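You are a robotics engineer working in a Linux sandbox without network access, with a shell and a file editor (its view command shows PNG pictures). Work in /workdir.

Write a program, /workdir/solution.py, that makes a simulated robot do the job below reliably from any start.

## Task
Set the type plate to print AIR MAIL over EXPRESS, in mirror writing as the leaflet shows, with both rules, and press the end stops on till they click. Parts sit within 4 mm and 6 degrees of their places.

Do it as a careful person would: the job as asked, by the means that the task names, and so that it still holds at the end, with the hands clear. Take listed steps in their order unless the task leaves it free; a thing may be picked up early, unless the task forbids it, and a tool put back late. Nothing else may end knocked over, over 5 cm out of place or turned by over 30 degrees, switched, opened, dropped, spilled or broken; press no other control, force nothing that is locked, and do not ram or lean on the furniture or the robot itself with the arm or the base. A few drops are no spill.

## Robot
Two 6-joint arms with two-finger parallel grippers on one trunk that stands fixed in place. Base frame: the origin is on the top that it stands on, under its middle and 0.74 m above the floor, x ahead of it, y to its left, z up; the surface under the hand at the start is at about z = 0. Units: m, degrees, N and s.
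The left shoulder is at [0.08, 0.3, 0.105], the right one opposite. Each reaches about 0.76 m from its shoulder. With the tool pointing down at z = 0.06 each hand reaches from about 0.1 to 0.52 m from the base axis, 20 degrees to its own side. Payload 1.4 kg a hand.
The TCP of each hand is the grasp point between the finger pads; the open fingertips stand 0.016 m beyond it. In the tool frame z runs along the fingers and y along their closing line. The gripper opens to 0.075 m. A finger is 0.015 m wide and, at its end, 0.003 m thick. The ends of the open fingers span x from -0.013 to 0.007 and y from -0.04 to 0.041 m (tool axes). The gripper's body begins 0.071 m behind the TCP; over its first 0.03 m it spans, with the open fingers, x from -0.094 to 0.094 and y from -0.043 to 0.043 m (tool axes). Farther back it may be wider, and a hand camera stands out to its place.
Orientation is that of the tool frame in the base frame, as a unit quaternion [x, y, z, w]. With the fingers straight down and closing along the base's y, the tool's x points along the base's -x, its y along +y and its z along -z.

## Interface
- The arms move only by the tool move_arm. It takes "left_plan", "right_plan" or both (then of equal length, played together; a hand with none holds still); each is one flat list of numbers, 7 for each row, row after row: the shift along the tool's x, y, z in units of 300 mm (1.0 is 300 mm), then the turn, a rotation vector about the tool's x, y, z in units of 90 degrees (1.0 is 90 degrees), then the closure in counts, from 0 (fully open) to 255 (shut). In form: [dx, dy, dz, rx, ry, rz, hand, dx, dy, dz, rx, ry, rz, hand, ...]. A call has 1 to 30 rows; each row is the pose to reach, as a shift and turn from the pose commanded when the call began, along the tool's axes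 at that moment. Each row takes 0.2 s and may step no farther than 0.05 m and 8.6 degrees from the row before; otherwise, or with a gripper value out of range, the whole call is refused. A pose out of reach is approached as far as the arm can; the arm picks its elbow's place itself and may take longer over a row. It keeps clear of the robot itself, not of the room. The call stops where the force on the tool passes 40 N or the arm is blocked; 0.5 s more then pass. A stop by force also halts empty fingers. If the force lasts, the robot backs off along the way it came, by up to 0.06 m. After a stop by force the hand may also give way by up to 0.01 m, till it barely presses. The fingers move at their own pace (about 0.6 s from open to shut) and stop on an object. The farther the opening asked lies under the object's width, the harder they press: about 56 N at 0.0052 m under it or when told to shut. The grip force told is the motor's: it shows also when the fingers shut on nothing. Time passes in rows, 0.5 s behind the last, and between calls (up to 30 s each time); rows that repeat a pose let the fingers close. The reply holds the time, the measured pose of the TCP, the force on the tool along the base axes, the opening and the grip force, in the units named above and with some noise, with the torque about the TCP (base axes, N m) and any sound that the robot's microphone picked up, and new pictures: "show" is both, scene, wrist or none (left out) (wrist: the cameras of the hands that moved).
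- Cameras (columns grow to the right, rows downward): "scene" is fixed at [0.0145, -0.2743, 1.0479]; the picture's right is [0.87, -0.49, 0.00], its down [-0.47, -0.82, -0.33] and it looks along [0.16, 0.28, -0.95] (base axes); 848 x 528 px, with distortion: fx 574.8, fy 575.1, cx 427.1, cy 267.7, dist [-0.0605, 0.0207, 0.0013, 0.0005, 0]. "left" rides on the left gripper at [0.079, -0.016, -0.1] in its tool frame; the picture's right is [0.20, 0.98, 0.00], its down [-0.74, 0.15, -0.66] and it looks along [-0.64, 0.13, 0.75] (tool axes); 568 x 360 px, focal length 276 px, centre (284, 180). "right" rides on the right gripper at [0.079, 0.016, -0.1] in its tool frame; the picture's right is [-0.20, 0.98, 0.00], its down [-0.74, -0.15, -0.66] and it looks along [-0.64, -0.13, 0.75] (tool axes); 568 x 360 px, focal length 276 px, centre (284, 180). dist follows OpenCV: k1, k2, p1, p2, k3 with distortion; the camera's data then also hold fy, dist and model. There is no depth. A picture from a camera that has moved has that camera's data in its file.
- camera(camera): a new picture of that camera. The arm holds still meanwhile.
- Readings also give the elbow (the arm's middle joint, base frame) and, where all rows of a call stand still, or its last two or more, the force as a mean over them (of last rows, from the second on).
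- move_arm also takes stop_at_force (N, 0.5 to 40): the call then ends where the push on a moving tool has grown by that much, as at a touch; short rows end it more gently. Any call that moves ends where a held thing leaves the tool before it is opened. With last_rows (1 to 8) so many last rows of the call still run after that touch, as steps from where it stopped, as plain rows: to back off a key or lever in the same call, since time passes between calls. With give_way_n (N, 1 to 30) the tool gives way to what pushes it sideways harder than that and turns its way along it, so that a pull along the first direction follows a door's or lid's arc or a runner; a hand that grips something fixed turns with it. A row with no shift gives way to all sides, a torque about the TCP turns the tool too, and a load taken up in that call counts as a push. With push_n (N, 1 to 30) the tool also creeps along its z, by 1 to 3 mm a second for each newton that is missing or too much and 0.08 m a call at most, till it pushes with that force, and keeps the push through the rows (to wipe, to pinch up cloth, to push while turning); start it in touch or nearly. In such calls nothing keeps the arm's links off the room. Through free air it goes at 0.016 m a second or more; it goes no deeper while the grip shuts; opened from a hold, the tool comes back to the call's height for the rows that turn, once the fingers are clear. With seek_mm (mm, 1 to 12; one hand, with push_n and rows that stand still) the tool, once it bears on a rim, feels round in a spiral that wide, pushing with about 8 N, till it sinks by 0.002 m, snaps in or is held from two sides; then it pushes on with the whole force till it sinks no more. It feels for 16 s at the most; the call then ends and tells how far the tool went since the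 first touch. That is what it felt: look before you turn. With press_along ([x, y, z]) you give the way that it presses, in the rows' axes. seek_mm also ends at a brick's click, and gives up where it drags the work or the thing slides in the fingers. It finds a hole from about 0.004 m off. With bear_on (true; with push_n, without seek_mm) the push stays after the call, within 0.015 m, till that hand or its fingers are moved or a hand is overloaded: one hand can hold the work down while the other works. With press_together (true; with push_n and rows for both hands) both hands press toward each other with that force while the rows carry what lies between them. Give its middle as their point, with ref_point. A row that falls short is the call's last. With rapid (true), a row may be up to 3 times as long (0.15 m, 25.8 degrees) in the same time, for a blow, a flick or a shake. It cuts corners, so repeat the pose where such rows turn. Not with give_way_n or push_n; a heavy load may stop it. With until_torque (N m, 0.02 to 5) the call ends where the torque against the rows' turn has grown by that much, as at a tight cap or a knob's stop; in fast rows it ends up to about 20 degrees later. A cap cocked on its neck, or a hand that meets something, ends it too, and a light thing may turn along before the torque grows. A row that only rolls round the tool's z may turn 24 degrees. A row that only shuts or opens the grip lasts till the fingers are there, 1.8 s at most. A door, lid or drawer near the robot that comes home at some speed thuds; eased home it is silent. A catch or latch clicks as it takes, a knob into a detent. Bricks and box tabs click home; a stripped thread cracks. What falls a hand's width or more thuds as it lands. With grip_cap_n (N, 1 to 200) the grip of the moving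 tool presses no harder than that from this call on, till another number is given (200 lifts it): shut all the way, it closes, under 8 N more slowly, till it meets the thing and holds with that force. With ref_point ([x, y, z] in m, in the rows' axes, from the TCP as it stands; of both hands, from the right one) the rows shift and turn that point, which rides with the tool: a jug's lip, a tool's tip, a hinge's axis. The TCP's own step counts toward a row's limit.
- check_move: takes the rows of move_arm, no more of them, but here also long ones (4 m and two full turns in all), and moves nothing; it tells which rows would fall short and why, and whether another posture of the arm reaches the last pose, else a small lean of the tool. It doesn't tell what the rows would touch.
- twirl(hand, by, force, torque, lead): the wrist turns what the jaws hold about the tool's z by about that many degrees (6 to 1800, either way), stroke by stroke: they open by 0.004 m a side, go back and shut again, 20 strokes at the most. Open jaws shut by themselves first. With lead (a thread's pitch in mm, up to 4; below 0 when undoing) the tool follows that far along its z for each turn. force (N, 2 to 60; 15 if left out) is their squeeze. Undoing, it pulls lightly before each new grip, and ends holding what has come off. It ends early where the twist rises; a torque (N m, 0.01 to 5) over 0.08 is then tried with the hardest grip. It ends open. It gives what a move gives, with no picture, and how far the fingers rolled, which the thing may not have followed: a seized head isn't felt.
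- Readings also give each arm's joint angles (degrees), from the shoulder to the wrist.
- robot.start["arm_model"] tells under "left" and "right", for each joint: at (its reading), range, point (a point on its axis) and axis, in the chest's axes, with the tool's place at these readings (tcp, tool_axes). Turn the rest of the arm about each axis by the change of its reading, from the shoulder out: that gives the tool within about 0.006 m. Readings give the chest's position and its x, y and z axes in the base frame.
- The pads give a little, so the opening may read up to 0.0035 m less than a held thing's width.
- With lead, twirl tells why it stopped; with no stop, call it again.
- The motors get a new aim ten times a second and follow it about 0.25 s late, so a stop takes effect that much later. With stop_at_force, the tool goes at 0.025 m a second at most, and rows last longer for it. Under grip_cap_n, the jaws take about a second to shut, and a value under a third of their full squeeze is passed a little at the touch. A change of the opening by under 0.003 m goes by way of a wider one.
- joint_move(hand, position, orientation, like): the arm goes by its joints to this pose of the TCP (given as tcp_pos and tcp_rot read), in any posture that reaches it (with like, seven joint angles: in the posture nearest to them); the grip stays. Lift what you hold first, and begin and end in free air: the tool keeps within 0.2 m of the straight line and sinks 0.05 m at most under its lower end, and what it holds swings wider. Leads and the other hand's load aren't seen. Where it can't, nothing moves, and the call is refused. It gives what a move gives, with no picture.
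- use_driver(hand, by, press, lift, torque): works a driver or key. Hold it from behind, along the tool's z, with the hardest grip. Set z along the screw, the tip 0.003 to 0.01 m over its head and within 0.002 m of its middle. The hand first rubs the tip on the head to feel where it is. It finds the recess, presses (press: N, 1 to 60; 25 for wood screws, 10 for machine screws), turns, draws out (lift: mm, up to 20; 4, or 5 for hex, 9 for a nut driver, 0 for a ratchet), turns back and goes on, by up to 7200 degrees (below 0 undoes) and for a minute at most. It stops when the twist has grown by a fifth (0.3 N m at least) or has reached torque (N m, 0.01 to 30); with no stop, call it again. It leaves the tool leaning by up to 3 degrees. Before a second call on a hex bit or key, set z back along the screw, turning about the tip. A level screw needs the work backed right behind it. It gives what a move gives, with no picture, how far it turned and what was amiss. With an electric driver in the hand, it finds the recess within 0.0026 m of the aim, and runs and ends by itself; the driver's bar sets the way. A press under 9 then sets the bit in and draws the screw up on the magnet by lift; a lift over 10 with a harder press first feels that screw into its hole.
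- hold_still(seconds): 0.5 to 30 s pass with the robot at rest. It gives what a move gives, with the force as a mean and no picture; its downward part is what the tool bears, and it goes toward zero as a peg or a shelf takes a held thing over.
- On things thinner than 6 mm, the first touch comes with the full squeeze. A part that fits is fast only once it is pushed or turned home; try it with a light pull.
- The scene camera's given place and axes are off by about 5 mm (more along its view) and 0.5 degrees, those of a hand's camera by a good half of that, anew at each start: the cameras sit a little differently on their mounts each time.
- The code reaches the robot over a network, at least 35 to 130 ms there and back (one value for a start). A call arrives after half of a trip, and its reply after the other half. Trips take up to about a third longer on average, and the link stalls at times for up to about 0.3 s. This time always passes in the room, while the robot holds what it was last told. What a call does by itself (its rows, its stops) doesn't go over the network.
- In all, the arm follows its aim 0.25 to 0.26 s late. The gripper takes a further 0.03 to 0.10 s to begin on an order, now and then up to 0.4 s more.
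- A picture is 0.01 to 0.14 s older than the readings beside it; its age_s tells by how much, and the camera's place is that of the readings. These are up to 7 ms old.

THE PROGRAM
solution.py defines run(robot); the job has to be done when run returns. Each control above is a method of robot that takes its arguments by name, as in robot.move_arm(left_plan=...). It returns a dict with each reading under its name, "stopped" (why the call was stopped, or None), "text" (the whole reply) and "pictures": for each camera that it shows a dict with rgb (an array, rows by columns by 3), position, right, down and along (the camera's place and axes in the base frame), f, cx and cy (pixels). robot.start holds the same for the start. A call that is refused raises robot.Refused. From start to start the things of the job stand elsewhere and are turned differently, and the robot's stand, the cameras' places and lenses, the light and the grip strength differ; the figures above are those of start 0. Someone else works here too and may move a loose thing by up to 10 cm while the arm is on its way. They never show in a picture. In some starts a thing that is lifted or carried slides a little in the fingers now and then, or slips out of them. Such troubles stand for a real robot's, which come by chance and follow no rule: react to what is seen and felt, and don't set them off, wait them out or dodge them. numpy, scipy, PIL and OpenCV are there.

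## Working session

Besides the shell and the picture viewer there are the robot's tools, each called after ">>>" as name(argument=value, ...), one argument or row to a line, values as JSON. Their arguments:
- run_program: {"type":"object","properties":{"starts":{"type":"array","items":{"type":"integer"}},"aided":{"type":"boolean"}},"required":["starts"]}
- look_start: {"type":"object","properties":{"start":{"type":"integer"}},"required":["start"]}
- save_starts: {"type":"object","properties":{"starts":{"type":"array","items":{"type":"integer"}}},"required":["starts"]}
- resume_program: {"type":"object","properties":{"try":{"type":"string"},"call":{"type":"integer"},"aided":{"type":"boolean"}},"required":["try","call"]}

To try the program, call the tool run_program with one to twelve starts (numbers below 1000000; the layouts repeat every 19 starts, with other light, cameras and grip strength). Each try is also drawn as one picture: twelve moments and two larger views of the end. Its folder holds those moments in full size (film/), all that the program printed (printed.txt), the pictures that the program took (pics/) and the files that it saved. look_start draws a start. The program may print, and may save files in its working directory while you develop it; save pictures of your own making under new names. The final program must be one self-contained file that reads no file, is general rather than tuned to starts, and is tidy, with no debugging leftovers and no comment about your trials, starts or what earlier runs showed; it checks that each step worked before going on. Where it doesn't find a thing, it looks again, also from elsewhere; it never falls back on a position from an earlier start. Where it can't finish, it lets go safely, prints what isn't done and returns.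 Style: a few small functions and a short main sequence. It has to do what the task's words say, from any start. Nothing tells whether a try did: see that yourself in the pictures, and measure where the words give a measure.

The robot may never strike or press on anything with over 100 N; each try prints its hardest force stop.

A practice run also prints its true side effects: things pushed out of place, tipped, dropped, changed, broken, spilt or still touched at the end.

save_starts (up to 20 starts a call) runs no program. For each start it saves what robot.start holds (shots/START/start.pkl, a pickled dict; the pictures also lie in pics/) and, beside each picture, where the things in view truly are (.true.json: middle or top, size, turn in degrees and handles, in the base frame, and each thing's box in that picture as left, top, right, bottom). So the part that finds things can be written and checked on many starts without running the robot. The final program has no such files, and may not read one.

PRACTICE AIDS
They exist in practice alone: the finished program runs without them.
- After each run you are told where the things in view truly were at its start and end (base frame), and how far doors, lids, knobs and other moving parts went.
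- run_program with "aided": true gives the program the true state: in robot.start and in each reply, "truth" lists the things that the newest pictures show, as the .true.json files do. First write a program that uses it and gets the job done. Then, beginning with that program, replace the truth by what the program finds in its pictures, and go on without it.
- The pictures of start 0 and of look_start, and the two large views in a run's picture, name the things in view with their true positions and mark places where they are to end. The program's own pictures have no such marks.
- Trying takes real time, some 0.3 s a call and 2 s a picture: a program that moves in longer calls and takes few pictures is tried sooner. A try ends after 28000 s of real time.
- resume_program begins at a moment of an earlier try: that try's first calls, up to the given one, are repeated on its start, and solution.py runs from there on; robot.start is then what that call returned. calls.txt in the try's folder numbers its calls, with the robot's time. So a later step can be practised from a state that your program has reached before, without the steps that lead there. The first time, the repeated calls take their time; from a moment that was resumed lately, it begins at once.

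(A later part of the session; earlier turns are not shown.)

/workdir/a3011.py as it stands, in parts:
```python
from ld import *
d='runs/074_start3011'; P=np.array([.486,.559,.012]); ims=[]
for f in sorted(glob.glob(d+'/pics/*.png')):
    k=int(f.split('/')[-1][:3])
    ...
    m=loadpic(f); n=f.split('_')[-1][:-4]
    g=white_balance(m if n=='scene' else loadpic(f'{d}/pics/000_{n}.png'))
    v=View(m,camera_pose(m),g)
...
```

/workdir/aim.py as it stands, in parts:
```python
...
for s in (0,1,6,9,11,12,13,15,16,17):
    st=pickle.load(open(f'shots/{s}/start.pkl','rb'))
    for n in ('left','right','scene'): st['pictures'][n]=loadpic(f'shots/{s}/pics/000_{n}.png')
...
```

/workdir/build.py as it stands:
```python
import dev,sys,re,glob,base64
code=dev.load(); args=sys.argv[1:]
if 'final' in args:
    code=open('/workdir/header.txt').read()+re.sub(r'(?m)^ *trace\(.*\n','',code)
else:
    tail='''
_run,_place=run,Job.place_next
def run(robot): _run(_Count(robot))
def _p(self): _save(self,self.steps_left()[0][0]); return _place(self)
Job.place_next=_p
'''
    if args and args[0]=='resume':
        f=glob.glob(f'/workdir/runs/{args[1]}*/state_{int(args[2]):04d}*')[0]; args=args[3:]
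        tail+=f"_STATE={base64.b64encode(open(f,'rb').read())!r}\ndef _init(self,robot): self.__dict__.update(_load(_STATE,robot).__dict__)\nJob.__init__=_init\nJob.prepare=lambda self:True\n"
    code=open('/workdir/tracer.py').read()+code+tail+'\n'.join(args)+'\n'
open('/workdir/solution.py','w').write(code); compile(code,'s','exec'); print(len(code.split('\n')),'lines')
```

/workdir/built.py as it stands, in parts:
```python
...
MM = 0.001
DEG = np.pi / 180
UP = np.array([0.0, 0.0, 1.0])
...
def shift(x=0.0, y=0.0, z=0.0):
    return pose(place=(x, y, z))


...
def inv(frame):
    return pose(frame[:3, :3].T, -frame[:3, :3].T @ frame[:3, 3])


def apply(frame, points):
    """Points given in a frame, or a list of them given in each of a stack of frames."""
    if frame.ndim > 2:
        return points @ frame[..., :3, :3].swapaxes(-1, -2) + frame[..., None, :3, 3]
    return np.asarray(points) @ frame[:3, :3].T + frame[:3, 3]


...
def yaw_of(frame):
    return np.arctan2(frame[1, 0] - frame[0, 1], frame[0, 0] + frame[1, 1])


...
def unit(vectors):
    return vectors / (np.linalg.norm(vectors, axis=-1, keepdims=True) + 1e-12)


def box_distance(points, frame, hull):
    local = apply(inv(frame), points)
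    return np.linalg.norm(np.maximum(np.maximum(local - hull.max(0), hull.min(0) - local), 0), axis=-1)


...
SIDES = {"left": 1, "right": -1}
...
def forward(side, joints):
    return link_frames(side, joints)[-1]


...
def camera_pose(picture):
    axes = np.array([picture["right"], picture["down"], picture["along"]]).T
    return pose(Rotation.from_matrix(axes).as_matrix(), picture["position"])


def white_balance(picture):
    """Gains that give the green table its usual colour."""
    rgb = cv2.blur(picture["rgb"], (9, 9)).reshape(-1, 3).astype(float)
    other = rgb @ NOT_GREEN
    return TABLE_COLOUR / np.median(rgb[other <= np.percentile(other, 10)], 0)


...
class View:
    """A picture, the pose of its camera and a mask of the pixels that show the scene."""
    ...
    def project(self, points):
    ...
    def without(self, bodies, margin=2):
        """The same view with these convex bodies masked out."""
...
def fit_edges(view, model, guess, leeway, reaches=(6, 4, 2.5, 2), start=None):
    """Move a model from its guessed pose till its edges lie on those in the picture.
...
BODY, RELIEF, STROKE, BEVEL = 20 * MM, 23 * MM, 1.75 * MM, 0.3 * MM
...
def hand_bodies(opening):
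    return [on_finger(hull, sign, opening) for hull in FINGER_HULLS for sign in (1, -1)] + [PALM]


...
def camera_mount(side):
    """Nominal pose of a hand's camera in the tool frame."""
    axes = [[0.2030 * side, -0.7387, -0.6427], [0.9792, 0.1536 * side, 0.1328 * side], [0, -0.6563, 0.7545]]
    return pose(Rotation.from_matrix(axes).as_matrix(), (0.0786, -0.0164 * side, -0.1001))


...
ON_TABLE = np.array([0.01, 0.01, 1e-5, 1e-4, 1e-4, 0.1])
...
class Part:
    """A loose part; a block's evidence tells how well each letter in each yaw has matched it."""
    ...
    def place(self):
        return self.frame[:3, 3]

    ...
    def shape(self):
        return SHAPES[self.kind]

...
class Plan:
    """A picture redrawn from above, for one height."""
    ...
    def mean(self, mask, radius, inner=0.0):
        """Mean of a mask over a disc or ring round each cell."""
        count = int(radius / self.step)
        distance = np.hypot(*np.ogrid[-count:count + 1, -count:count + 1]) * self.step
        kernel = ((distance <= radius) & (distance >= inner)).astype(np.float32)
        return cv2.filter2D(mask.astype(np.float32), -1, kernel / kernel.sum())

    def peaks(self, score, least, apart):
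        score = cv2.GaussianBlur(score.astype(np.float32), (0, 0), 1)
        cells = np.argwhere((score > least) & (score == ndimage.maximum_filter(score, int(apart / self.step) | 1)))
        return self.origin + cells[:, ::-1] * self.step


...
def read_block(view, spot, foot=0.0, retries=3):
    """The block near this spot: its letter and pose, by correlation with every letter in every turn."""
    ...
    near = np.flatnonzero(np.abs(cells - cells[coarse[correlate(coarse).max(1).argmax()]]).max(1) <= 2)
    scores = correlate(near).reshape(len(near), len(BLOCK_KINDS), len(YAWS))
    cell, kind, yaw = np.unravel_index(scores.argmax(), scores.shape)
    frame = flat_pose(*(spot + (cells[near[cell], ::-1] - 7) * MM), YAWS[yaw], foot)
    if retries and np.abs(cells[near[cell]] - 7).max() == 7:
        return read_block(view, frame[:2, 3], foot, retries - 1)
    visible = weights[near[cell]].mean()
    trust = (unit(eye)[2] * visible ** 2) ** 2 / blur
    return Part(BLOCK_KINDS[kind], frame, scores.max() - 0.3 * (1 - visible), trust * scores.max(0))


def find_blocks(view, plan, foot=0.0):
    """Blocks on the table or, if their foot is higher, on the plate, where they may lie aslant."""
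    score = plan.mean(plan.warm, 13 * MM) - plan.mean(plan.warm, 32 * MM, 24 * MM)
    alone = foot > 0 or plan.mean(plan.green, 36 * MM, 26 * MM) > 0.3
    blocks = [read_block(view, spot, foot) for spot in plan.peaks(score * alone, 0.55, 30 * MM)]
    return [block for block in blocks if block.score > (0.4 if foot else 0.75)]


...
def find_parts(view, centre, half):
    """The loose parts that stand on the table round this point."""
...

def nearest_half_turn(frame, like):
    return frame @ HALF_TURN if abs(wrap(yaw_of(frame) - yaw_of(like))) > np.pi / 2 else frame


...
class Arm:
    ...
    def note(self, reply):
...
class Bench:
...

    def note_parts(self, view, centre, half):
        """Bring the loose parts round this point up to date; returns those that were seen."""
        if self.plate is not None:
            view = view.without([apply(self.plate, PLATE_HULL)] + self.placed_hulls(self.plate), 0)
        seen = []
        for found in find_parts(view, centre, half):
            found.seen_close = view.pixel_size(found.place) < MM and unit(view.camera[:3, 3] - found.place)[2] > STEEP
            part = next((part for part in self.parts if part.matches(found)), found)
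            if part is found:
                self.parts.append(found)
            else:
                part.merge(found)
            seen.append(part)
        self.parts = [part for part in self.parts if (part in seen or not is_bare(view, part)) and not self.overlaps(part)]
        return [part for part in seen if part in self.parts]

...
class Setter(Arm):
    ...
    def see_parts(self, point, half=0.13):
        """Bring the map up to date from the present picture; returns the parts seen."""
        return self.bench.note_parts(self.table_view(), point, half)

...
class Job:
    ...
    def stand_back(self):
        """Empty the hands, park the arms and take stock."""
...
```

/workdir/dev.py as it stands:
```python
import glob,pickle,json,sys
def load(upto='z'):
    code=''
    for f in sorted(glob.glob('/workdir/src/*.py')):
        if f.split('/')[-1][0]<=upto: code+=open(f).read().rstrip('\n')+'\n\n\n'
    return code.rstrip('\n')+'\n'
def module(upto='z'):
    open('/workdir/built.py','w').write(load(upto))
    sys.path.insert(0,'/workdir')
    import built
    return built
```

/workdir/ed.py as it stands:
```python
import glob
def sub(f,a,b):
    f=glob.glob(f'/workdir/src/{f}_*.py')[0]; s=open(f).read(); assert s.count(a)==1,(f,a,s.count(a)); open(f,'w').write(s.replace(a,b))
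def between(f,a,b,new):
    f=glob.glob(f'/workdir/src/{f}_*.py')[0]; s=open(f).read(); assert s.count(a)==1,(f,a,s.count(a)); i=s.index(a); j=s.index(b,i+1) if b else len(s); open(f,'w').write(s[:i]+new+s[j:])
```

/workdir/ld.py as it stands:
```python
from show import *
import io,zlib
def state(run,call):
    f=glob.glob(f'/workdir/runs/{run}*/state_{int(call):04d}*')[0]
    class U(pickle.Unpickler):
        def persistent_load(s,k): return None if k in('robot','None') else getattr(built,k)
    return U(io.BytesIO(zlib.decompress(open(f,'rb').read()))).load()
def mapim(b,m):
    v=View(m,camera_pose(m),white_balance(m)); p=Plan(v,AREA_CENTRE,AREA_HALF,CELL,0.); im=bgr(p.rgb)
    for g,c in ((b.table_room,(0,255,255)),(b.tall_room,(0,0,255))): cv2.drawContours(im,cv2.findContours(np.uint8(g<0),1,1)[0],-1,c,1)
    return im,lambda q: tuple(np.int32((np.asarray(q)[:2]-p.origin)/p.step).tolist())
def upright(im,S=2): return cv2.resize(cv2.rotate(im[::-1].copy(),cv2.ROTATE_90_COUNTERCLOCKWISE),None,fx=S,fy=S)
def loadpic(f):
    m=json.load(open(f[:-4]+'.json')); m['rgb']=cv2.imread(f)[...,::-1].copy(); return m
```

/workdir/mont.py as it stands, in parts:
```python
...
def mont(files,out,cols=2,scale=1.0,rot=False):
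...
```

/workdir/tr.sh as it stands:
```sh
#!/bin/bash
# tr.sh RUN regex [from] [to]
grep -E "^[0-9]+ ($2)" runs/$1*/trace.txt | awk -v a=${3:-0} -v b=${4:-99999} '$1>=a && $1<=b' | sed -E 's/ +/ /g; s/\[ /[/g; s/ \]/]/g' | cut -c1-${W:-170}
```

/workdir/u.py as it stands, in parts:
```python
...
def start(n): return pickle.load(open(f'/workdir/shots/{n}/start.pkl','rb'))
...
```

View /workdir/v/m.png

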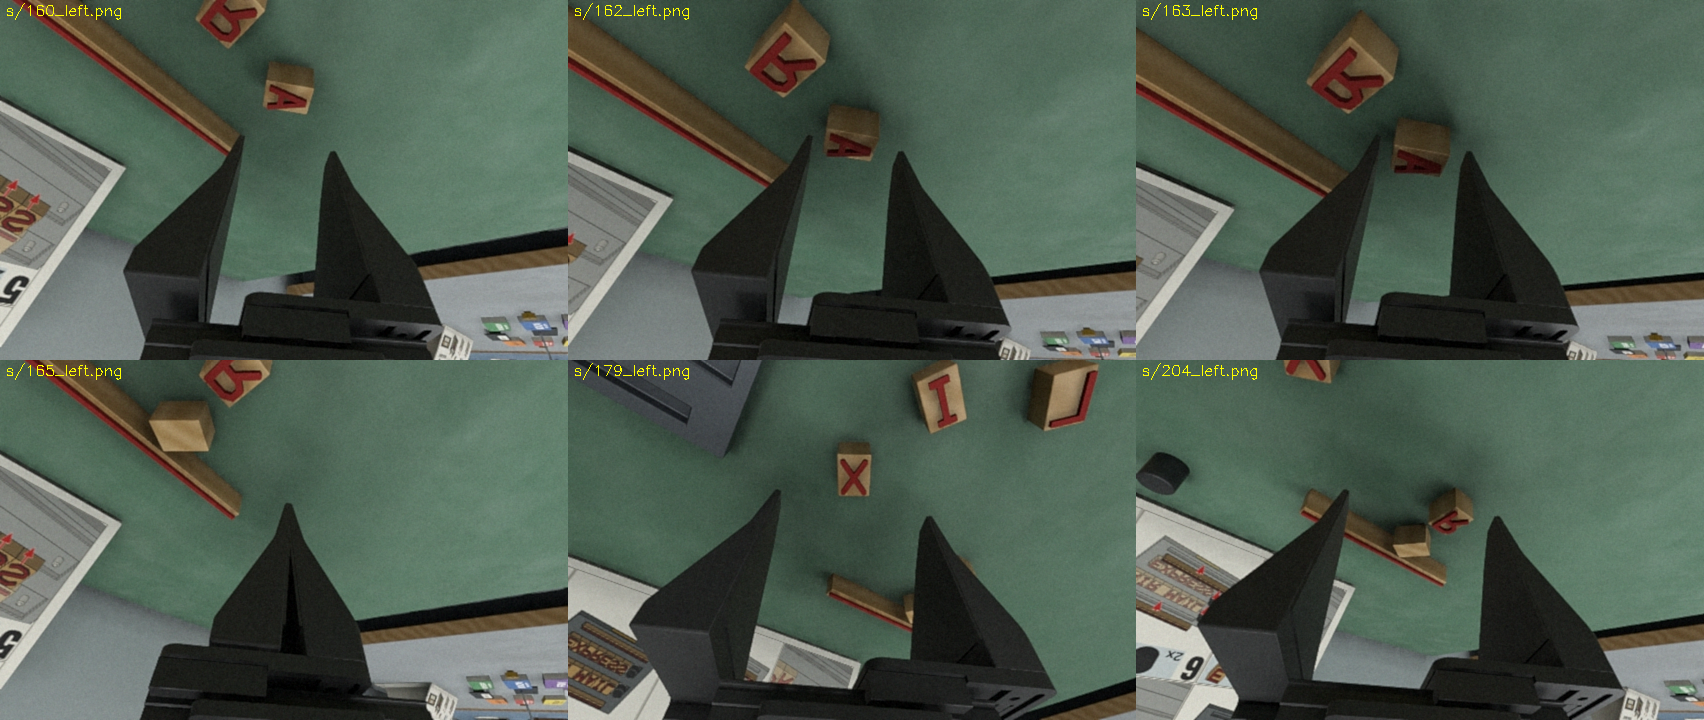

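```bash
cd /workdir; sed -n 175,300p src/j_hand.py; grep -n "def grip_cost" -A26 src/i_plan.py
```

```text
        leeway = np.diag(np.r_[0, 0, 0, 0.005 + 0.005 * np.abs(closing)] ** 2)
        leeway[:3, :3] = sum(np.outer(way, way) for way in (3 * MM * across, 0.3 * MM * sight, 0.7 * MM * closing))
        fits = [fit_edges(view, self.held.shape.edges, grasp, leeway, (5, 3, 2), frame @ shift(*across * slide * MM))
                for slide in ((0, -3, 3, -6, 6, -9, 9) if widely else (0,))]
        fit = max(fits, key=lambda fit: fit.hits if fit is not fits[0] else 1.3 * fit.hits + 3)
        self.hold = inv(self.tool) @ fit.frame
        trace("held", self, [fit.hits for fit in fits], fit.share, untwist(inv(self.grasp) @ self.hold))
        return np.linalg.norm((self.hold - self.grasp)[:3, 3]) < 4 * MM and (fit.share > 0.25 or not widely)

    def seek_part(self, part):
        """Fit a part that may lie a little way from its place on the map; whether it is there."""
        view, steps = self.table_view(), (0, -12 * MM, 12 * MM)
        guesses = [part.frame @ shift(x, y) for x, y in itertools.product(steps, steps)]
        fits = [fit_edges(view, part.shape.edges, guess, ON_TABLE, (8, 5, 3, 2)) for guess in guesses]
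        fit = max(fits, key=lambda fit: fit.hits)
        trace("seek", self, part, fit.hits, fit.share, untwist(inv(part.frame) @ fit.frame))
        there = fit.hits >= 10 and fit.share > 0.7
        if there:
            part.frame = levelled(fit.frame)
        return there

    def recognise(self, part):
        """Make sure that the part under the hand is the one expected; whether its outline fits."""
        kind = part.kind
        if unit(self.view().camera[:3, 3] - part.place)[2] < STEEP:
            self.seek_part(part)
        self.see_parts(part.place)
        self.check(part in self.bench.parts and part.kind == kind, "the part is not the one expected")
        return self.see_part(part, (10, 6, 4, 2))

    def approach(self, move):
        """Hover over a part and make sure that it is the one expected, lying as expected."""
        part, part.frame = move.part, move.frame
        self.travel(drawn_back(move.tool(part.frame), HOVER))
        if part.astray:
            return
        if not self.recognise(part) and not move.toppled:
            if part not in self.inspect(part.place):
                self.bench.forget(part)
            raise Setback("the part is not where it was")
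        change = untwist(inv(move.frame) @ part.frame)
        self.check(np.linalg.norm(change[:2]) < 20 * MM and abs(change[5]) < 12 * DEG, "the part lies otherwise")

    def descend(self, move):
        """Bring the open fingers round the part by sight; the pose of a toppled one is known only roughly."""
        for height in (17 * MM, 0, 0, 0, 0):
            target = drawn_back(move.tool(move.part.frame), height)
            self.check(self.move(target, step=10 * MM, rest=2, look=True), "the way down is blocked")
            self.check(self.see_part(move.part, (8, 4, 3, 2)) or move.toppled, "the part has moved")
            if (np.abs(self.tool - move.tool(move.part.frame))[:3, 3] < 2.5 * MM).all():
                return
        self.check(move.part.astray, "the hand does not get to the part")

    def pick(self, move):
        part, grip = move.part, move.grip
        opening = grip.opening(move.skew) + 10 * MM * part.astray
        self.open_to(opening)
        self.approach(move)
        self.descend(move)
        self.hold = self.grasp = between_pads(inv(self.tool) @ part.frame @ grip.swing(move.skew), inv(grip.tool))
        trace("grasp", self, untwist(grip.tool @ self.grasp))
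        self.grip(0)
        trace("grip", self, 1000 * (self.read("opening") - grip.width))
        self.width = self.read("opening") + MM
        if abs(self.width - grip.width) > (14 if move.toppled else 3) * MM:
            self.grip(opening)
            raise Setback("the grip has missed")
        self.held = part
        self.bench.forget(part)
        self.send([drawn_back(self.command, HOVER)], step=15 * MM, rest=1, look=True)
        self.see_held(widely=True)

    def let_go(self):
        """Open a little, so as to touch no neighbour, and draw back."""
        self.grip(self.width + 9 * MM)
        part, self.held = self.held, None
        self.rise(22 * MM, step=11 * MM)
        self.open_to(FULL_OPENING)
        self.rise(8 * MM, rest=3, look=True)
        return part

    def put_down(self, spot):
        self.travel(drawn_back(spot @ inv(self.hold), HOVER))
        self.see_held(widely=True)
        self.move(raised(spot @ inv(self.hold), 8 * MM))
        self.move(raised(spot @ inv(self.hold), -3 * MM), step=4 * MM)
        self.held.put_at(levelled(self.tool @ self.hold))
        self.held.regrips += 1
        self.bench.parts.append(self.held)
        self.let_go()

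    def roll_over(self, spot):
        """Put the held part down on an edge, so that it falls on its next face, and see what shows then."""
        part = self.held
        self.put_down(spot)
        self.bench.forget(part)
        self.inspect(spot[:3, 3] * [1, 1, 0])

    def sweep(self, frames):
        """Take the held rule through these poses, lower by as much as its end has stayed too high."""
        lower = 0.0
        for frame in frames:
            if not self.move(raised(frame, -lower) @ inv(self.hold), step=4 * MM, rest=1):
                break
            aimed, reached = apply(np.array([frame, self.tool @ self.hold]), self.held.shape.hull)[..., 2].min(-1)
            trace("stroke", self, 1000 * lower, (apply(self.tool @ self.hold, (.08, 0, .02)) - apply(frame, (.08, 0, .02))) * 1000, self.read("wrist_force"))
            lower = max(0.7 * lower + reached - aimed, 0.0)
        self.rise(60 * MM, step=10 * MM)

    def rake(self, part):
        """Lower the end of the held rule behind a part that no grip reaches, and sweep the part nearer."""
        for _ in range(2):
            cost, start, way, end = plan_stroke(self, self.bench, part, Grip(inv(self.hold), self.width))
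            trace("plan", self, cost, start, way * 1000, end)
            self.check(cost < TOO_COSTLY, "the part is out of reach")
            self.travel(shift(*unit(way)[:2] * 90 * MM, 75 * MM) @ start @ inv(self.hold))
            self.move(self.tool, rest=3, look=True)
            self.check(self.see_held(widely=True), "the rule has slid in the fingers")
            planned = part.place
            self.check(self.seek_part(part) and self.see_part(part, (4, 3, 2)), "the part is not where it was")
        start, end = shift(*part.place - planned) @ [start, end]
        self.sweep([raised(start, height * MM) for height in (45, 20, 8, 0, 0, 0)]
                   + [shift(*share * way) @ start for share in (0.15, 0.3, 0.45, 0.6, 0.8, 1, 0.9)])
        self.bench.forget(part)
        part.frame = end

137:def grip_cost(arm, bench, frames, grip, but=None, skews=0.0, in_plate=False):
138-    """Cost of holding a part so, in each of a stack of poses, and of lifting it from there."""
139-    tools = frames @ grip.tool
140-    cost = grip.cost + np.maximum(pose_cost(arm, bench, tools), pose_cost(arm, bench, drawn_back(tools, HOVER)))
141-    for tool, penalty in [failure for other, *failure in bench.failures if other is arm]:
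142-        alike = (tools[..., :3, :3] * tool[:3, :3]).sum((-1, -2)) > 1 + 2 * np.cos(8 * DEG)
143-        cost += penalty * (alike & (np.linalg.norm(tools[..., :3, 3] - tool[:3, 3], axis=-1) < 18 * MM))
144-    camera = apply(tools, np.array([[75, 0, -100]]) * MM)
145-    cost += 3 * squeeze(np.minimum(bench.room(camera, but), camera[..., 2])[..., 0] - 22 * MM, 12 * MM)
146-    if in_plate:
147-        return cost
148-    across = np.multiply.outer(grip.opening(skews) / 2 + 3 * MM, [[0, 1, 0], [0, -1, 0]] * 3)
149-    fingers = across + np.repeat([[0, 0, 12], [-15, 0, 0], [-35, 0, -20]], 2, 0) * MM
150-    return cost + 3 * squeeze(bench.room(apply(tools, fingers), but).min(-1) - 7 * MM, 8 * MM)
151-
152-
153-def picking_costs(arm, bench, part, grip):
154-    """Cost of a grip for each frame in which the part looks the same, and for each skew."""
155-    skews = SKEWS[:{"rule": None, "stop": 1}.get(part.kind, 3)]
156-    frames, halfway = (part.alike()[:, None] @ [grip.swing(share * skew) for skew in skews] for share in (1, 0.5))
157-    room = bench.room(apply(np.array([frames, halfway]), part.shape.outline), part).min((0, -1))
158-    squaring = (skews != 0) * (0.5 + 3 * np.abs(skews) + 5 * squeeze(room, 20 * MM))
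159-    return grip_cost(arm, bench, frames, grip, part, skews) + squaring
160-
161-
162-def last_move(bench, arm, grip, kind, use, aim):
163-    """Cost and goal of the move that sets a part in a slot, rakes another one near with it, or rolls it over."""
```

```bash
cd /workdir; cat > b3011.py <<'E'
from ld import *
d='runs/074_start3011'; P=np.array([.486,.559,.012]); ims=[]
m=loadpic(d+'/pics/171_scene.png'); v=View(m,camera_pose(m),white_balance(m)); known=[p for p in find_parts(v,P,.13) if np.linalg.norm(p.place-P)<.07]
for f in sorted(glob.glob(d+'/pics/*.png')):
    k=int(f.split('/')[-1][:3])
    if k<165: continue
    m=loadpic(f); n=f.split('_')[-1][:-4]
    g=white_balance(m if n=='scene' else loadpic(f'{d}/pics/000_{n}.png'))
    v=View(m,camera_pose(m),g)
    if n!='scene':
        tool=camera_pose(m)@inv(camera_mount(SIDES[n])); v=v.without([apply(tool,b) for b in hand_bodies(.075)],3)
    px=v.project(P)
    if not(20<px[0]<m['rgb'].shape[1]-20 and 10<px[1]<m['rgb'].shape[0]-20) or (n!='scene' and np.linalg.norm(v.camera[:2,3]-P[:2])>.24): continue
    found=find_parts(v,P,.13); H=[apply(p.frame,p.shape.hull) for p in found]; sh=None
    if not any(p.kind=='rule' for p in found):
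        r=[p for p in known if p.kind=='rule'][0]
        fit=fit_edges(v,r.shape.edges,shift(.01,-.012)@r.frame,ON_TABLE,(16,10,6,4,2.5)); sh=round(fit.share,2); H.append(apply(fit.frame,r.shape.hull))
    w=v.without(H,2)
    plan=Plan(w,P,.13,2*MM,.6*BODY)
    score = plan.mean(plan.warm, 13 * MM) - plan.mean(plan.warm, 32 * MM, 24 * MM)
    alone=plan.mean(plan.green, 36 * MM, 26 * MM)
    out=[]
    for s in plan.peaks(score*(alone>.3),.3,30*MM):
        if np.linalg.norm(s-P[:2])<.04:
            b=read_block(w,s); out.append((round(float(cv2.GaussianBlur(np.float32(score),(0,0),1)[tuple(np.int32(np.round((s-plan.origin)/plan.step))[::-1])]),2),b.kind,round(float(b.score),2),b.place[:2].round(3).tolist(),round(yaw_of(b.frame)/DEG)))
    print(f[-14:],sh,round(float(unit(v.camera[:3,3]-P)[2]),2),out)
    if n!='scene': im=bgr(w.rgb*(.5+.5*w.clear[...,None])*1.3); cv2.putText(im,f[-14:],(5,15),0,.5,(0,255,255)); ims.append(cv2.resize(im,None,fx=.7,fy=.7))
mont(ims[:12],'v/m.png',4)
E
python3 b3011.py
```

```text
s/165_left.png 0.88 0.77 [(0.95, 'on side', 0.81, [0.488, 0.563], -125)]
/167_scene.png None 0.87 [(0.86, 'blank', 0.87, [0.478, 0.583], 55)]
/171_scene.png None 0.87 [(0.87, 'blank', 0.86, [0.479, 0.583], 50)]
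/178_scene.png None 0.87 [(0.83, 'blank', 0.85, [0.479, 0.583], 60)]
s/179_left.png None 0.58 []
s/204_left.png 0.88 0.57 [(0.84, 'P', 0.75, [0.493, 0.569], -50)]
s/214_left.png None 0.65 [(0.9, 'blank', 0.89, [0.495, 0.576], 50)]
/252_scene.png None 0.87 [(0.83, 'blank', 0.85, [0.479, 0.584], 65)]
s/253_left.png 0.87 0.57 [(0.89, 'blank', 0.82, [0.493, 0.559], 55)]
s/254_left.png 0.93 0.76 [(0.98, 'blank', 0.87, [0.485, 0.566], 50)]
s/263_left.png 0.75 0.58 [(0.91, 'blank', 0.75, [0.496, 0.566], 140)]
s/284_left.png 0.96 0.74 []
s/294_left.png None 0.52 []
/332_scene.png None 0.87 [(0.89, 'blank', 0.88, [0.479, 0.584], 60)]
s/333_left.png 0.59 0.66 [(0.49, 'P', 0.75, [0.456, 0.559], 90), (0.82, 'blank', 0.75, [0.496, 0.565], 5)]
s/334_left.png 0.74 0.63 [(0.89, 'on end', 0.75, [0.499, 0.563], -140)]
s/336_left.png 0.77 0.67 [(0.92, 'blank', 0.73, [0.491, 0.561], 60)]
s/364_left.png 0.89 0.71 [(0.47, 'on end', 0.75, [0.495, 0.563], 105)]
/408_scene.png None 0.87 [(0.89, 'blank', 0.87, [0.48, 0.584], 65)]
```

View /workdir/v/m.png

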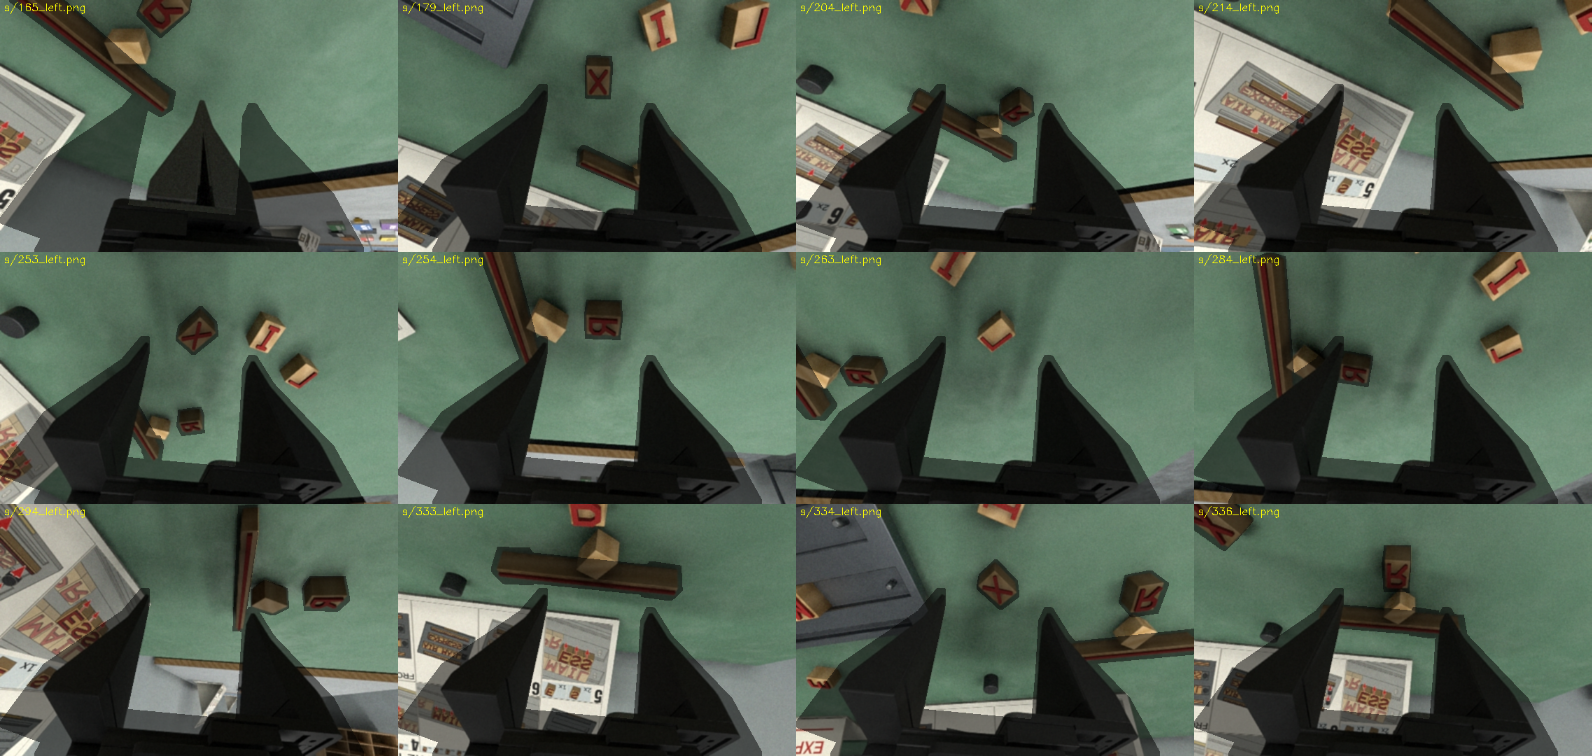

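```bash
cd /workdir; python3 - <<'E'
from ed import *
sub('e','''def nearest_half_turn(frame, like):''','''def find_crowded(view, centre, half, neighbours):
    """Blocks that lie against these parts, and stand out only when those are masked out."""
    view = view.without([apply(part.frame, part.shape.hull) for part in neighbours])
    return [block for block in find_blocks(view, Plan(view, centre, half, 2 * MM, 0.6 * BODY))
            if 8 * MM < min(box_distance(block.place, part.frame, part.shape.hull) for part in neighbours) < 30 * MM]


def nearest_half_turn(frame, like):''')
sub('h','''        seen = []
        for found in find_parts(view, centre, half):
''','''        seen = []
        for found in self.sightings(view, centre, half):
''')
sub('h','''    def note_parts(self, view, centre, half):''','''    def sightings(self, view, centre, half):
        """The parts in this view, with the blocks that lie against one of them or against a rule on the map."""
        found = find_parts(view, centre, half)
        neighbours = found + [Part("rule", fit_edges(view, part.shape.edges, part.frame, ON_TABLE, (12, 8, 5, 3)).frame)
                              for part in self.parts if part.kind == "rule" and not any(map(part.matches, found))]
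        return found + (find_crowded(view, centre, half, neighbours) if neighbours else [])

    def note_parts(self, view, centre, half):''')
E
python3 build.py; grep -n "def squeeze" -A6 src/*.py; grep -n "def box_distance" -A8 src/*.py; grep -n "TOO_COSTLY" src/i_plan.py; sed -n 162,262p src/i_plan.py
cat > fp.py <<'E'
from ld import *
import time
orig=built.find_crowded; hits=[]; cur=None; T=[0,0]
def fc(view,c,h,nb):
    t=time.time(); r=orig(view,c,h,nb); T[0]+=time.time()-t; T[1]+=1
    for b in r: hits.append((cur,b,view))
    return r
built.find_crowded=fc
for d in sorted(glob.glob('shots/*')):
    st=pickle.load(open(d+'/start.pkl','rb')); cur=d
    for n in ('left','right','scene'): st['pictures'][n]=loadpic(d+f'/pics/000_{n}.png')
    class R: start=st
    job=Job(R)
    for a in job.arms: a.see_parts(a.tool[:3,3]*[1,1,0]+[.03,0,0],.2)
print(T); ims=[]
for d,b,v in hits:
    Tr=[t for f in glob.glob(d+'/pics/*.true.json') for t in json.load(open(f))['things']]
    t=min(Tr,key=lambda t:np.linalg.norm(b.place[:2]-t['centre'][:2]))
    print(d,'scene' if v.lens.any() else 'hand',b.kind,round(float(b.score),2),b.place[:2].round(3),t['name'],round(np.linalg.norm(b.place[:2]-t['centre'][:2])/MM))
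    p=np.int32(v.project(b.place+UP*.012)); im=cv2.copyMakeBorder(bgr(v.rgb*(.6+.4*v.clear[...,None])*1.3),60,60,60,60,0)[p[1]:p[1]+120,p[0]:p[0]+120]
    if im.shape[:2]==(120,120): im=cv2.resize(im,(200,200)); cv2.putText(im,d[6:]+' '+b.kind,(5,15),0,.5,(0,255,255)); ims.append(im)
if ims: mont(ims[:32],'v/m.png',8)
E
timeout 560 python3 fp.py
```

```text
2150 lines
src/i_plan.py:96:def squeeze(room, comfort):
src/i_plan.py-97-    """A cost that is nought with comfortable room, one with none, and grows fast beyond."""
src/i_plan.py-98-    return np.clip(1 - room / comfort, 0, None) ** 3
src/i_plan.py-99-
src/i_plan.py-100-
src/i_plan.py-101-def arm_balls(side, tools, joints):
src/i_plan.py-102-    """Middles and radii of balls round the hand, the wrist's motor and the forearm."""
src/a_geom.py:82:def box_distance(points, frame, hull):
src/a_geom.py-83-    local = apply(inv(frame), points)
src/a_geom.py-84-    return np.linalg.norm(np.maximum(np.maximum(local - hull.max(0), hull.min(0) - local), 0), axis=-1)
src/a_geom.py-85-
src/a_geom.py-86-
src/a_geom.py-87-def blend(a, b, share):
src/a_geom.py-88-    """Pose that lies the given share of the way from a to b."""
src/a_geom.py-89-    rotation = a[:3, :3] @ turn(share * turn_vector(a[:3, :3].T @ b[:3, :3]))
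src/a_geom.py-90-    return pose(rotation, a[:3, 3] + share * (b[:3, 3] - a[:3, 3]))
4:REGRIP_COST, TOO_COSTLY = 1.0, 20.0
def last_move(bench, arm, grip, kind, use, aim):
    """Cost and goal of the move that sets a part in a slot, rakes another one near with it, or rolls it over."""
    if grip.use != use:
        return np.inf, None
    if use == "set":
        return grip_cost(arm, bench, bench.plate @ aim[None], grip, in_plate=True)[0], bench.plate @ aim
    if use == "rake":
        return plan_stroke(arm, bench, aim, grip)[:2]
    frames, room = bench.free_frames(kind)
    goals = frames @ shift(-10 * MM) @ tipped(kind)
    cost = grip_cost(arm, bench, goals, grip) + lying_cost(bench, frames, room)
    return cost.min(), goals.reshape(-1, 4, 4)[cost.argmin()]


def plan_move(bench, arms, parts, use, aim):
    """The first move on the cheapest way of one of these like parts to its last move, with up to two regrips.

    A part that is remote or has fallen on the plate is always put down first.
    """
    kind = parts[0].kind
    ways = [(arm, grip) for arm in arms for grip in grips_for(kind)]
    ending, goals = zip(*[last_move(bench, arm, grip, kind, use, aim) for arm, grip in ways])
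    ending = np.array(ending)
    picking = [np.array([picking_costs(arm, bench, part, grip) for arm, grip in ways]) for part in parts]
    staging, spots = np.full(len(ways), np.inf), [None] * len(ways)
    directs = [ending + (np.inf if part.astray or remoteness(arms, part) > REMOTE else 0) for part in parts]
    if min((costs[..., 0].min(1) + direct).min() for costs, direct in zip(picking, directs)) > ending.min() + REGRIP_COST:
        staging, spots = staging_costs(bench, ways, kind, ending)
    moves = []
    for part, costs, direct in zip(parts, picking, directs):
        regrip = staging + REGRIP_COST * (1 + part.regrips)
        total = costs + regrip[:, None, None]
        total[..., 0] = costs[..., 0] + np.minimum(direct, regrip)[:, None]
        way, alike, skew = np.unravel_index(total.argmin(), total.shape)
        arm, grip = ways[way]
        end = (goals[way], use) if skew == 0 and direct[way] <= regrip[way] else (spots[way], None)
        moves.append(Move(total.min(), arm, part, part.alike()[alike], grip, SKEWS[skew], *end, use == "roll"))
    return min(moves, key=lambda move: move.cost)


def lying_cost(bench, frames, room):
    return 2 * squeeze(room - 15 * MM, 25 * MM) + 0.3 * np.linalg.norm(frames[..., :2, 3] - bench.plate[:2, 3], axis=-1)


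def staging_costs(bench, ways, kind, ending):
    """For each way to hold a part: the cost of going on by way of a spot on the table, and the best spot."""
    frames, room = bench.free_frames(kind)
    if not len(frames):
        return np.full(len(ways), np.inf), [None] * len(ways)
    holding = np.array([grip_cost(arm, bench, frames, grip) for arm, grip in ways])
    lying = lying_cost(bench, frames, room)
    onward = ending
    for _ in range(2):
        value = (holding + onward[:, None, None]).min(0)
        value = np.min([np.roll(value, 12 * k // SHAPES[kind].turns, 1) for k in range(SHAPES[kind].turns)], 0)
        via = (holding + lying + value).reshape(len(ways), -1)
        onward = np.minimum(ending, via.min(1) + REGRIP_COST)
    return via.min(1), frames.reshape(-1, 4, 4)[via.argmin(1)]


def swept(part, point, way):
    """Where a part ends that is pushed along this way at a point: a block squares up, a rule swings about its far end."""
    before, heading = 2.1 * (part.place - point), np.arctan2(way[1], way[0])
    swing = wrap(heading - yaw_of(part.frame), np.pi / 2)
    if part.kind == "rule":
        swing = np.angle(complex(*(before - way)[:2]) / complex(*before[:2]))
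    return shift(*point + way) @ flat_pose(0, 0, swing) @ shift(*-point) @ part.frame


def raking_frames(part, point, way):
    """Poses of a rule that lies on its side behind a point of a part, face toward it, its end sloping down."""
    behind = min(((point - apply(part.frame, part.shape.outline)) @ unit(way)).max(), 17 * MM)
    start = flat_pose(*point[:2], np.arctan2(way[1], way[0])) @ shift(-behind - RAKE_GAP, 0, RAKE_HEIGHT)
    frames = []
    for side, slope, beyond in itertools.product((1, -1), np.radians([18, 24, 30]), (10 * MM, 18 * MM)):
        rotation = turn(UP * side * np.pi / 2) @ turn((0, slope, 0)) @ turn((side * 84 * DEG, 0, 0))
        frames.append(start @ pose(rotation, (0, side * beyond, 0)) @ shift(-80 * MM, side * 5 * MM, -BODY))
    return frames


def arm_distance(arms, points):
    """How far these points lie from the axis of the nearer arm."""
    return np.min([np.linalg.norm((points - arm_root(arm.side))[..., :2], axis=-1) for arm in arms], 0)


def near_end(arms, part):
    """The middle of a part or, of a rule, a point near the end that is nearer to these arms."""
    ends = apply(part.frame, np.outer([-1, 1], [55 * MM * (part.kind == "rule"), 0, 0]))
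    return ends[arm_distance(arms, ends).argmin()]


def remoteness(arms, part):
    return arm_distance(arms, near_end(arms, part))


def out_of_reach(arms, bench, part):
    """Whether a part lies so far off that it is easier to sweep it nearer than to pick it."""
    picking = (picking_costs(arm, bench, part, grip).min() for arm in arms for grip in grips_for(part.kind))
    sweeping = (plan_stroke(arm, bench, part, grip)[0] for arm in arms for grip in grips_for("rule") if grip.use == "rake")
    return remoteness(arms, part) > REMOTE and min(picking) > min(sweeping) + 2 * REGRIP_COST

[15.494463205337524, 399]
shots/2 scene L 0.8 [ 0.46 -0.34] letter s type block 119
shots/2002 scene I 0.87 [ 0.5  -0.24] letter i type block 81
shots/2021 scene I 0.83 [ 0.5  -0.25] letter i type block 81
shots/2047 scene I 0.75 [ 0.73 -0.27] blank type block 116
shots/2085 scene I 0.78 [ 0.74 -0.29] blank type block 131
shots/3 hand on end 1.57 [0.53 0.1 ] letter e type block 78
shots/7 scene I 0.79 [ 0.49 -0.25] letter i type block 87
```

View /workdir/v/m.png

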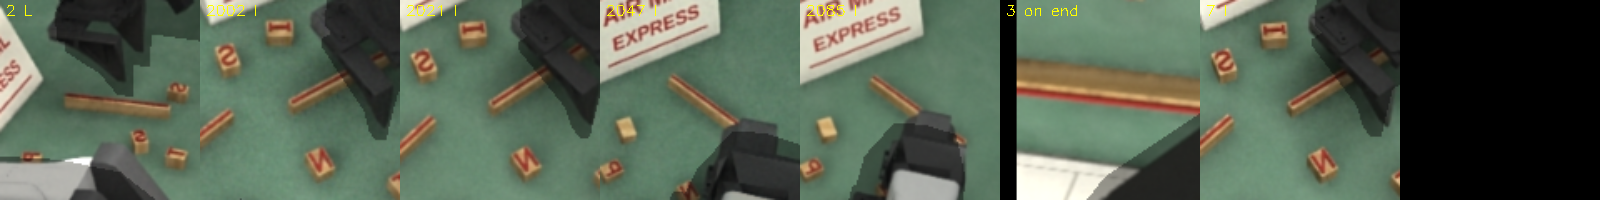

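```bash
cd /workdir; python3 - <<'E'
from ed import *
sub('e','scores.max() - 0.3 * (1 - visible), trust','scores.max() * (visible > 0.25) - 0.3 * (1 - visible), trust')
E
python3 build.py; cat tracer.py; grep -n "camera\|joint_move" runs/074_start3011/calls.txt | sed -n 1,30p | tr '\n' ';'
```

```text
2150 lines
import os as _os; _os.environ['OMP_NUM_THREADS']='1'
import pickle as _pk, time as _tm, numpy as _np
_np.set_printoptions(precision=1,suppress=True,linewidth=200)
_U=_np.r_[[1000]*3,[57.296]*3]; _log=open('log.pkl','wb'); _txt=open('trace.txt','w'); _n=[0]
def _f(x):
    if isinstance(x,_np.ndarray) and x.shape==(6,): return str(x*_U)
    if isinstance(x,_np.ndarray) and x.shape==(4,4): return f'({x[0,3]:.3f},{x[1,3]:.3f},{_np.degrees(yaw_of(x)):.0f})'
    if isinstance(x,float): return f'{x:.2f}'
    c=type(x).__name__
    if c=='Setter': return x.name[0].upper()+f" t={x.reply['time_s']:.1f}"
    if c=='Part': return x.kind+_f(x.frame)
    if c=='Bench': return f"plate {_f(x.plate)} "+' '.join(_f(p) for p in sorted(x.parts,key=lambda p:p.kind))
    if c=='Move': return f"{x.part.kind} cost {x.cost:.2f} {x.arm.name} {_f(x.frame)} lean {_np.degrees(_np.arccos(-x.grip.tool[2,2]))*_np.sign(x.grip.tool[2,0]*-1+1e-9):.0f} w {x.grip.width*1000:.0f} mid {_np.abs(x.grip.middle).max()*1000:.0f} skew {x.skew*57.3:.0f} {x.use} spot {None if x.use=='set' else _f(x.goal)}"
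    return str(x)
def trace(tag,*a):
    print(_n[0],tag,*[_f(x) for x in a],file=_txt,flush=True)
    e=dict(tag=tag,n=_n[0]); _n[0]+=1
    if a and type(a[0]).__name__=='Setter':
        s=a[0]; e.update(h=s.name,pic={k:v for k,v in s.picture.items() if k!='rgb'} if s.picture else None,tool=s.tool,mount=s.mount,gains=s.gains,plate=s.bench.plate,opening=s.read('opening'),set=[(p.kind,p.frame) for p in s.bench.placed],joints=s.joints,cal=s.calibration.state)
        if s.held: e.update(H=s.hold,kind=s.held.kind,grasp=s.grasp)
        for x in a:
            if type(x).__name__=='Part': e.update(frame=x.frame,kind=x.kind)
    if a and type(a[0]).__name__=='Bench': e.update(tall=_np.int16(a[0].tall_room*1000),free=_np.int16(a[0].free_room*1000),plate=a[0].plate,parts=[(p.kind,p.frame) for p in a[0].parts])
    _pk.dump(e,_log); _log.flush()
import io as _io; _say=open('texts.txt','w')
class _Count:
    def __init__(s,r): s._r=r; s.start=r.start; s.Refused=r.Refused; s.n=0
    def __getattr__(s,k):
        f=getattr(s._r,k)
        def g(**a):
            s.n+=1; r=f(**a)
            print(s.n,f'#{_n[0]}',k,' | '.join(l for l in r['text'].split('\n') if not l.startswith(('left_','right_','chest'))),file=_say,flush=True); return r
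        return g
class _P(_pk.Pickler):
    def persistent_id(s,o):
        if isinstance(o,_Count): return 'robot'
        if isinstance(o,type) and o.__module__==__name__: return o.__name__
        if isinstance(o,_np.ndarray) and o.dtype==_np.uint8 and o.ndim==3: return 'None'
def _save(job,tag):
    import zlib; b=_io.BytesIO(); _P(b).dump(job); open(f'state_{job.robot.n:04d}_{tag}.z','wb').write(zlib.compress(b.getvalue()))
def _load(text,robot):
    import zlib,base64
    class U(_pk.Unpickler):
        def persistent_load(s,k): return robot if k=='robot' else None if k=='None' else globals()[k]
    job=U(_io.BytesIO(zlib.decompress(base64.b64decode(text)))).load()
    for a in job.arms: a.picture=None; a.__dict__.setdefault('widest',1.309)
    job.bench.__dict__.setdefault('dropped',False)
    for i,p in enumerate(sorted(job.bench.parts,key=lambda p:getattr(p,'since',0))): p.since=i-1000
    return job
1:1 2.0 s joint_move;3:3 5.2 s joint_move;5:5 6.7 s camera;10:10 13.3 s camera;137:137 248.3 s joint_move;138:138 248.4 s camera;142:142 255.2 s camera;148:148 269.7 s camera;211:211 507.4 s camera;284:284 768.7 s camera;355:355 1027.1 s camera;
```

>>> run_program(
  starts=[3011],
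)

```text
start 3011: the program ran to its end; ended at 668 s after 386 calls; force stops 0; side effects: none; picture: runs/075_start3011/film.png
truly, at the start (base frame, m): type plate middle [0.36, 0.25, 0.011], turned -90.0 degrees; letter a type block middle [0.446, 0.609, 0.012], turned 42.0 degrees; letter i type block middle [0.307, 0.098, 0.012], turned 60.0 degrees; letter r type block middle [0.247, 0.378, 0.012], turned -103.0 degrees; blank type block middle [0.361, -0.151, 0.01], turned 40.0 degrees; letter m type block middle [0.261, 0.432, 0.012], turned 38.0 degrees; letter a type block middle [0.141, 0.427, 0.012], turned 18.0 degrees; letter i type block middle [0.344, 0.438, 0.012], turned 149.0 degrees; letter l type block middle [0.307, 0.491, 0.012], turned 139.0 degrees; letter e type block middle [0.194, 0.266, 0.012], turned -161.0 degrees; letter x type block middle [0.405, 0.425, 0.012], turned 124.0 degrees; letter p type block middle [0.488, 0.087, 0.012], turned 109.0 degrees; letter r type block middle [0.438, 0.556, 0.012], turned -86.0 degrees; letter e type block middle [0.503, 0.161, 0.012], turned -21.0 degrees; letter s type block middle [0.186, 0.098, 0.012], turned -32.0 degrees; letter s type block middle [0.407, 0.016, 0.012], turned 43.0 degrees
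truly, at the end (base frame, m): type plate middle [0.36, 0.25, 0.011], turned -90.0 degrees; letter a type block middle [0.386, 0.268, 0.021], turned -90.0 degrees; letter i type block middle [0.386, 0.188, 0.021], turned 90.0 degrees; letter r type block middle [0.386, 0.208, 0.021], turned -90.0 degrees; blank type block middle [0.386, 0.228, 0.019], turned 90.0 degrees; letter m type block middle [0.386, 0.248, 0.021], turned -90.0 degrees; letter a type block middle [0.386, 0.168, 0.021], turned -90.0 degrees; letter i type block middle [0.386, 0.288, 0.021], turned 90.0 degrees; letter l type block middle [0.386, 0.308, 0.021], turned -89.0 degrees; letter e type block middle [0.334, 0.258, 0.021], turned -90.0 degrees; letter x type block middle [0.334, 0.198, 0.021], turned 90.0 degrees; letter p type block middle [0.334, 0.218, 0.021], turned -90.0 degrees; letter r type block middle [0.334, 0.238, 0.021], turned -90.0 degrees; letter e type block middle [0.334, 0.178, 0.021], turned -90.0 degrees; letter s type block middle [0.334, 0.278, 0.021], turned -90.0 degrees; letter s type block middle [0.334, 0.298, 0.021], turned 90.0 degrees
The plate is set.
```

```bash
cd /workdir; ls runs/075_start3011/state_* | head -8; cat > ov.py <<'E'
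_i0=Job.__init__
def _i(self,robot):
    _i0(self,robot)
    for a in self.arms: a.note(robot.start); a.command=forward(a.side,a.joints); a.adrift=True; a.parked=False
    self.bench.parts=[p for p in self.bench.parts if p.kind!='A']
    self.stand_back()
Job.__init__=_i
E
C=$(ls runs/075_start3011/state_*_A.z | tail -1 | sed -E 's/.*state_0*([0-9]+)_.*/\1/'); echo $C; python3 build.py resume 075 $C "$(cat ov.py)"; python3 -c "
from ld import *
j=state('075',$C); print([p.kind for p in j.bench.placed])"
```

```text
runs/075_start3011/state_0019_A.z
runs/075_start3011/state_0038_I.z
runs/075_start3011/state_0055_R.z
runs/075_start3011/state_0073_blank.z
runs/075_start3011/state_0089_blank.z
runs/075_start3011/state_0108_M.z
runs/075_start3011/state_0125_A.z
runs/075_start3011/state_0142_I.z
125
2160 lines
['A', 'I', 'R', 'blank', 'M']
```

>>> resume_program(
  try="074_start3011",
  call=137,
)

```text
start 3011: the program ran to its end; ended at 801 s after 327 calls; force stops 0; side effects: none; picture: runs/076_start3011/film.png
truly, at the start (base frame, m): type plate middle [0.36, 0.25, 0.011], turned -90.0 degrees; letter a type block middle [0.446, 0.609, 0.012], turned 42.0 degrees; letter i type block middle [0.307, 0.098, 0.012], turned 60.0 degrees; letter r type block middle [0.247, 0.378, 0.012], turned -103.0 degrees; blank type block middle [0.361, -0.151, 0.01], turned 40.0 degrees; letter m type block middle [0.261, 0.432, 0.012], turned 38.0 degrees; letter a type block middle [0.141, 0.427, 0.012], turned 18.0 degrees; letter i type block middle [0.344, 0.438, 0.012], turned 149.0 degrees; letter l type block middle [0.307, 0.491, 0.012], turned 139.0 degrees; letter e type block middle [0.194, 0.266, 0.012], turned -161.0 degrees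; letter x type block middle [0.405, 0.425, 0.012], turned 124.0 degrees; letter p type block middle [0.488, 0.087, 0.012], turned 109.0 degrees; letter r type block middle [0.438, 0.556, 0.012], turned -86.0 degrees; letter e type block middle [0.503, 0.161, 0.012], turned -21.0 degrees; letter s type block middle [0.186, 0.098, 0.012], turned -32.0 degrees; letter s type block middle [0.407, 0.016, 0.012], turned 43.0 degrees
truly, at the end (base frame, m): type plate middle [0.36, 0.25, 0.011], turned -90.0 degrees; letter a type block middle [0.386, 0.268, 0.021], turned -90.0 degrees; letter i type block middle [0.386, 0.188, 0.021], turned 90.0 degrees; letter r type block middle [0.386, 0.208, 0.021], turned -90.0 degrees; blank type block middle [0.386, 0.228, 0.019], turned 90.0 degrees; letter m type block middle [0.386, 0.248, 0.021], turned -90.0 degrees; letter a type block middle [0.386, 0.168, 0.021], turned -90.0 degrees; letter i type block middle [0.386, 0.288, 0.021], turned 90.0 degrees; letter l type block middle [0.386, 0.308, 0.021], turned -90.0 degrees; letter e type block middle [0.334, 0.258, 0.021], turned -90.0 degrees; letter x type block middle [0.334, 0.198, 0.021], turned 90.0 degrees; letter p type block middle [0.334, 0.218, 0.021], turned -90.0 degrees; letter r type block middle [0.334, 0.238, 0.021], turned -90.0 degrees; letter e type block middle [0.334, 0.178, 0.021], turned -90.0 degrees; letter s type block middle [0.334, 0.278, 0.021], turned -90.0 degrees; letter s type block middle [0.334, 0.298, 0.021], turned 90.0 degrees
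The plate is set.
```

```bash
cd /workdir; cp -r src src_bak10; W=150 ./tr.sh 076 "setback|move|grip|stopped" 0 70 | head -30
```

```text
2 move blank cost 5.07 left (0.478,0.580,-120) lean 25 w 20 mid 0 skew 0 None spot (0.210,0.180,-90)
8 grip L t=275.8 -1.30
11 move blank cost 0.85 left (0.210,0.181,-90) lean -30 w 28 mid 0 skew 0 roll spot (0.530,0.261,120)
16 grip L t=300.8 -0.60
19 move on side cost 1.91 left (0.518,0.280,115) lean 15 w 20 mid 0 skew 0 None spot (0.300,0.090,30)
24 grip L t=328.7 2.00
27 move on side cost 0.85 left (0.300,0.090,30) lean 42 w 28 mid 0 skew 0 roll spot (0.205,0.171,60)
33 grip L t=351.6 -0.60
36 move A cost 0.01 left (0.213,0.181,60) lean 15 w 28 mid 3 skew 0 set spot None
41 grip L t=378.3 -1.00
61 move I cost 0.01 left (0.334,0.457,-30) lean 15 w 28 mid 3 skew 0 set spot None
66 grip L t=406.4 -1.00
```

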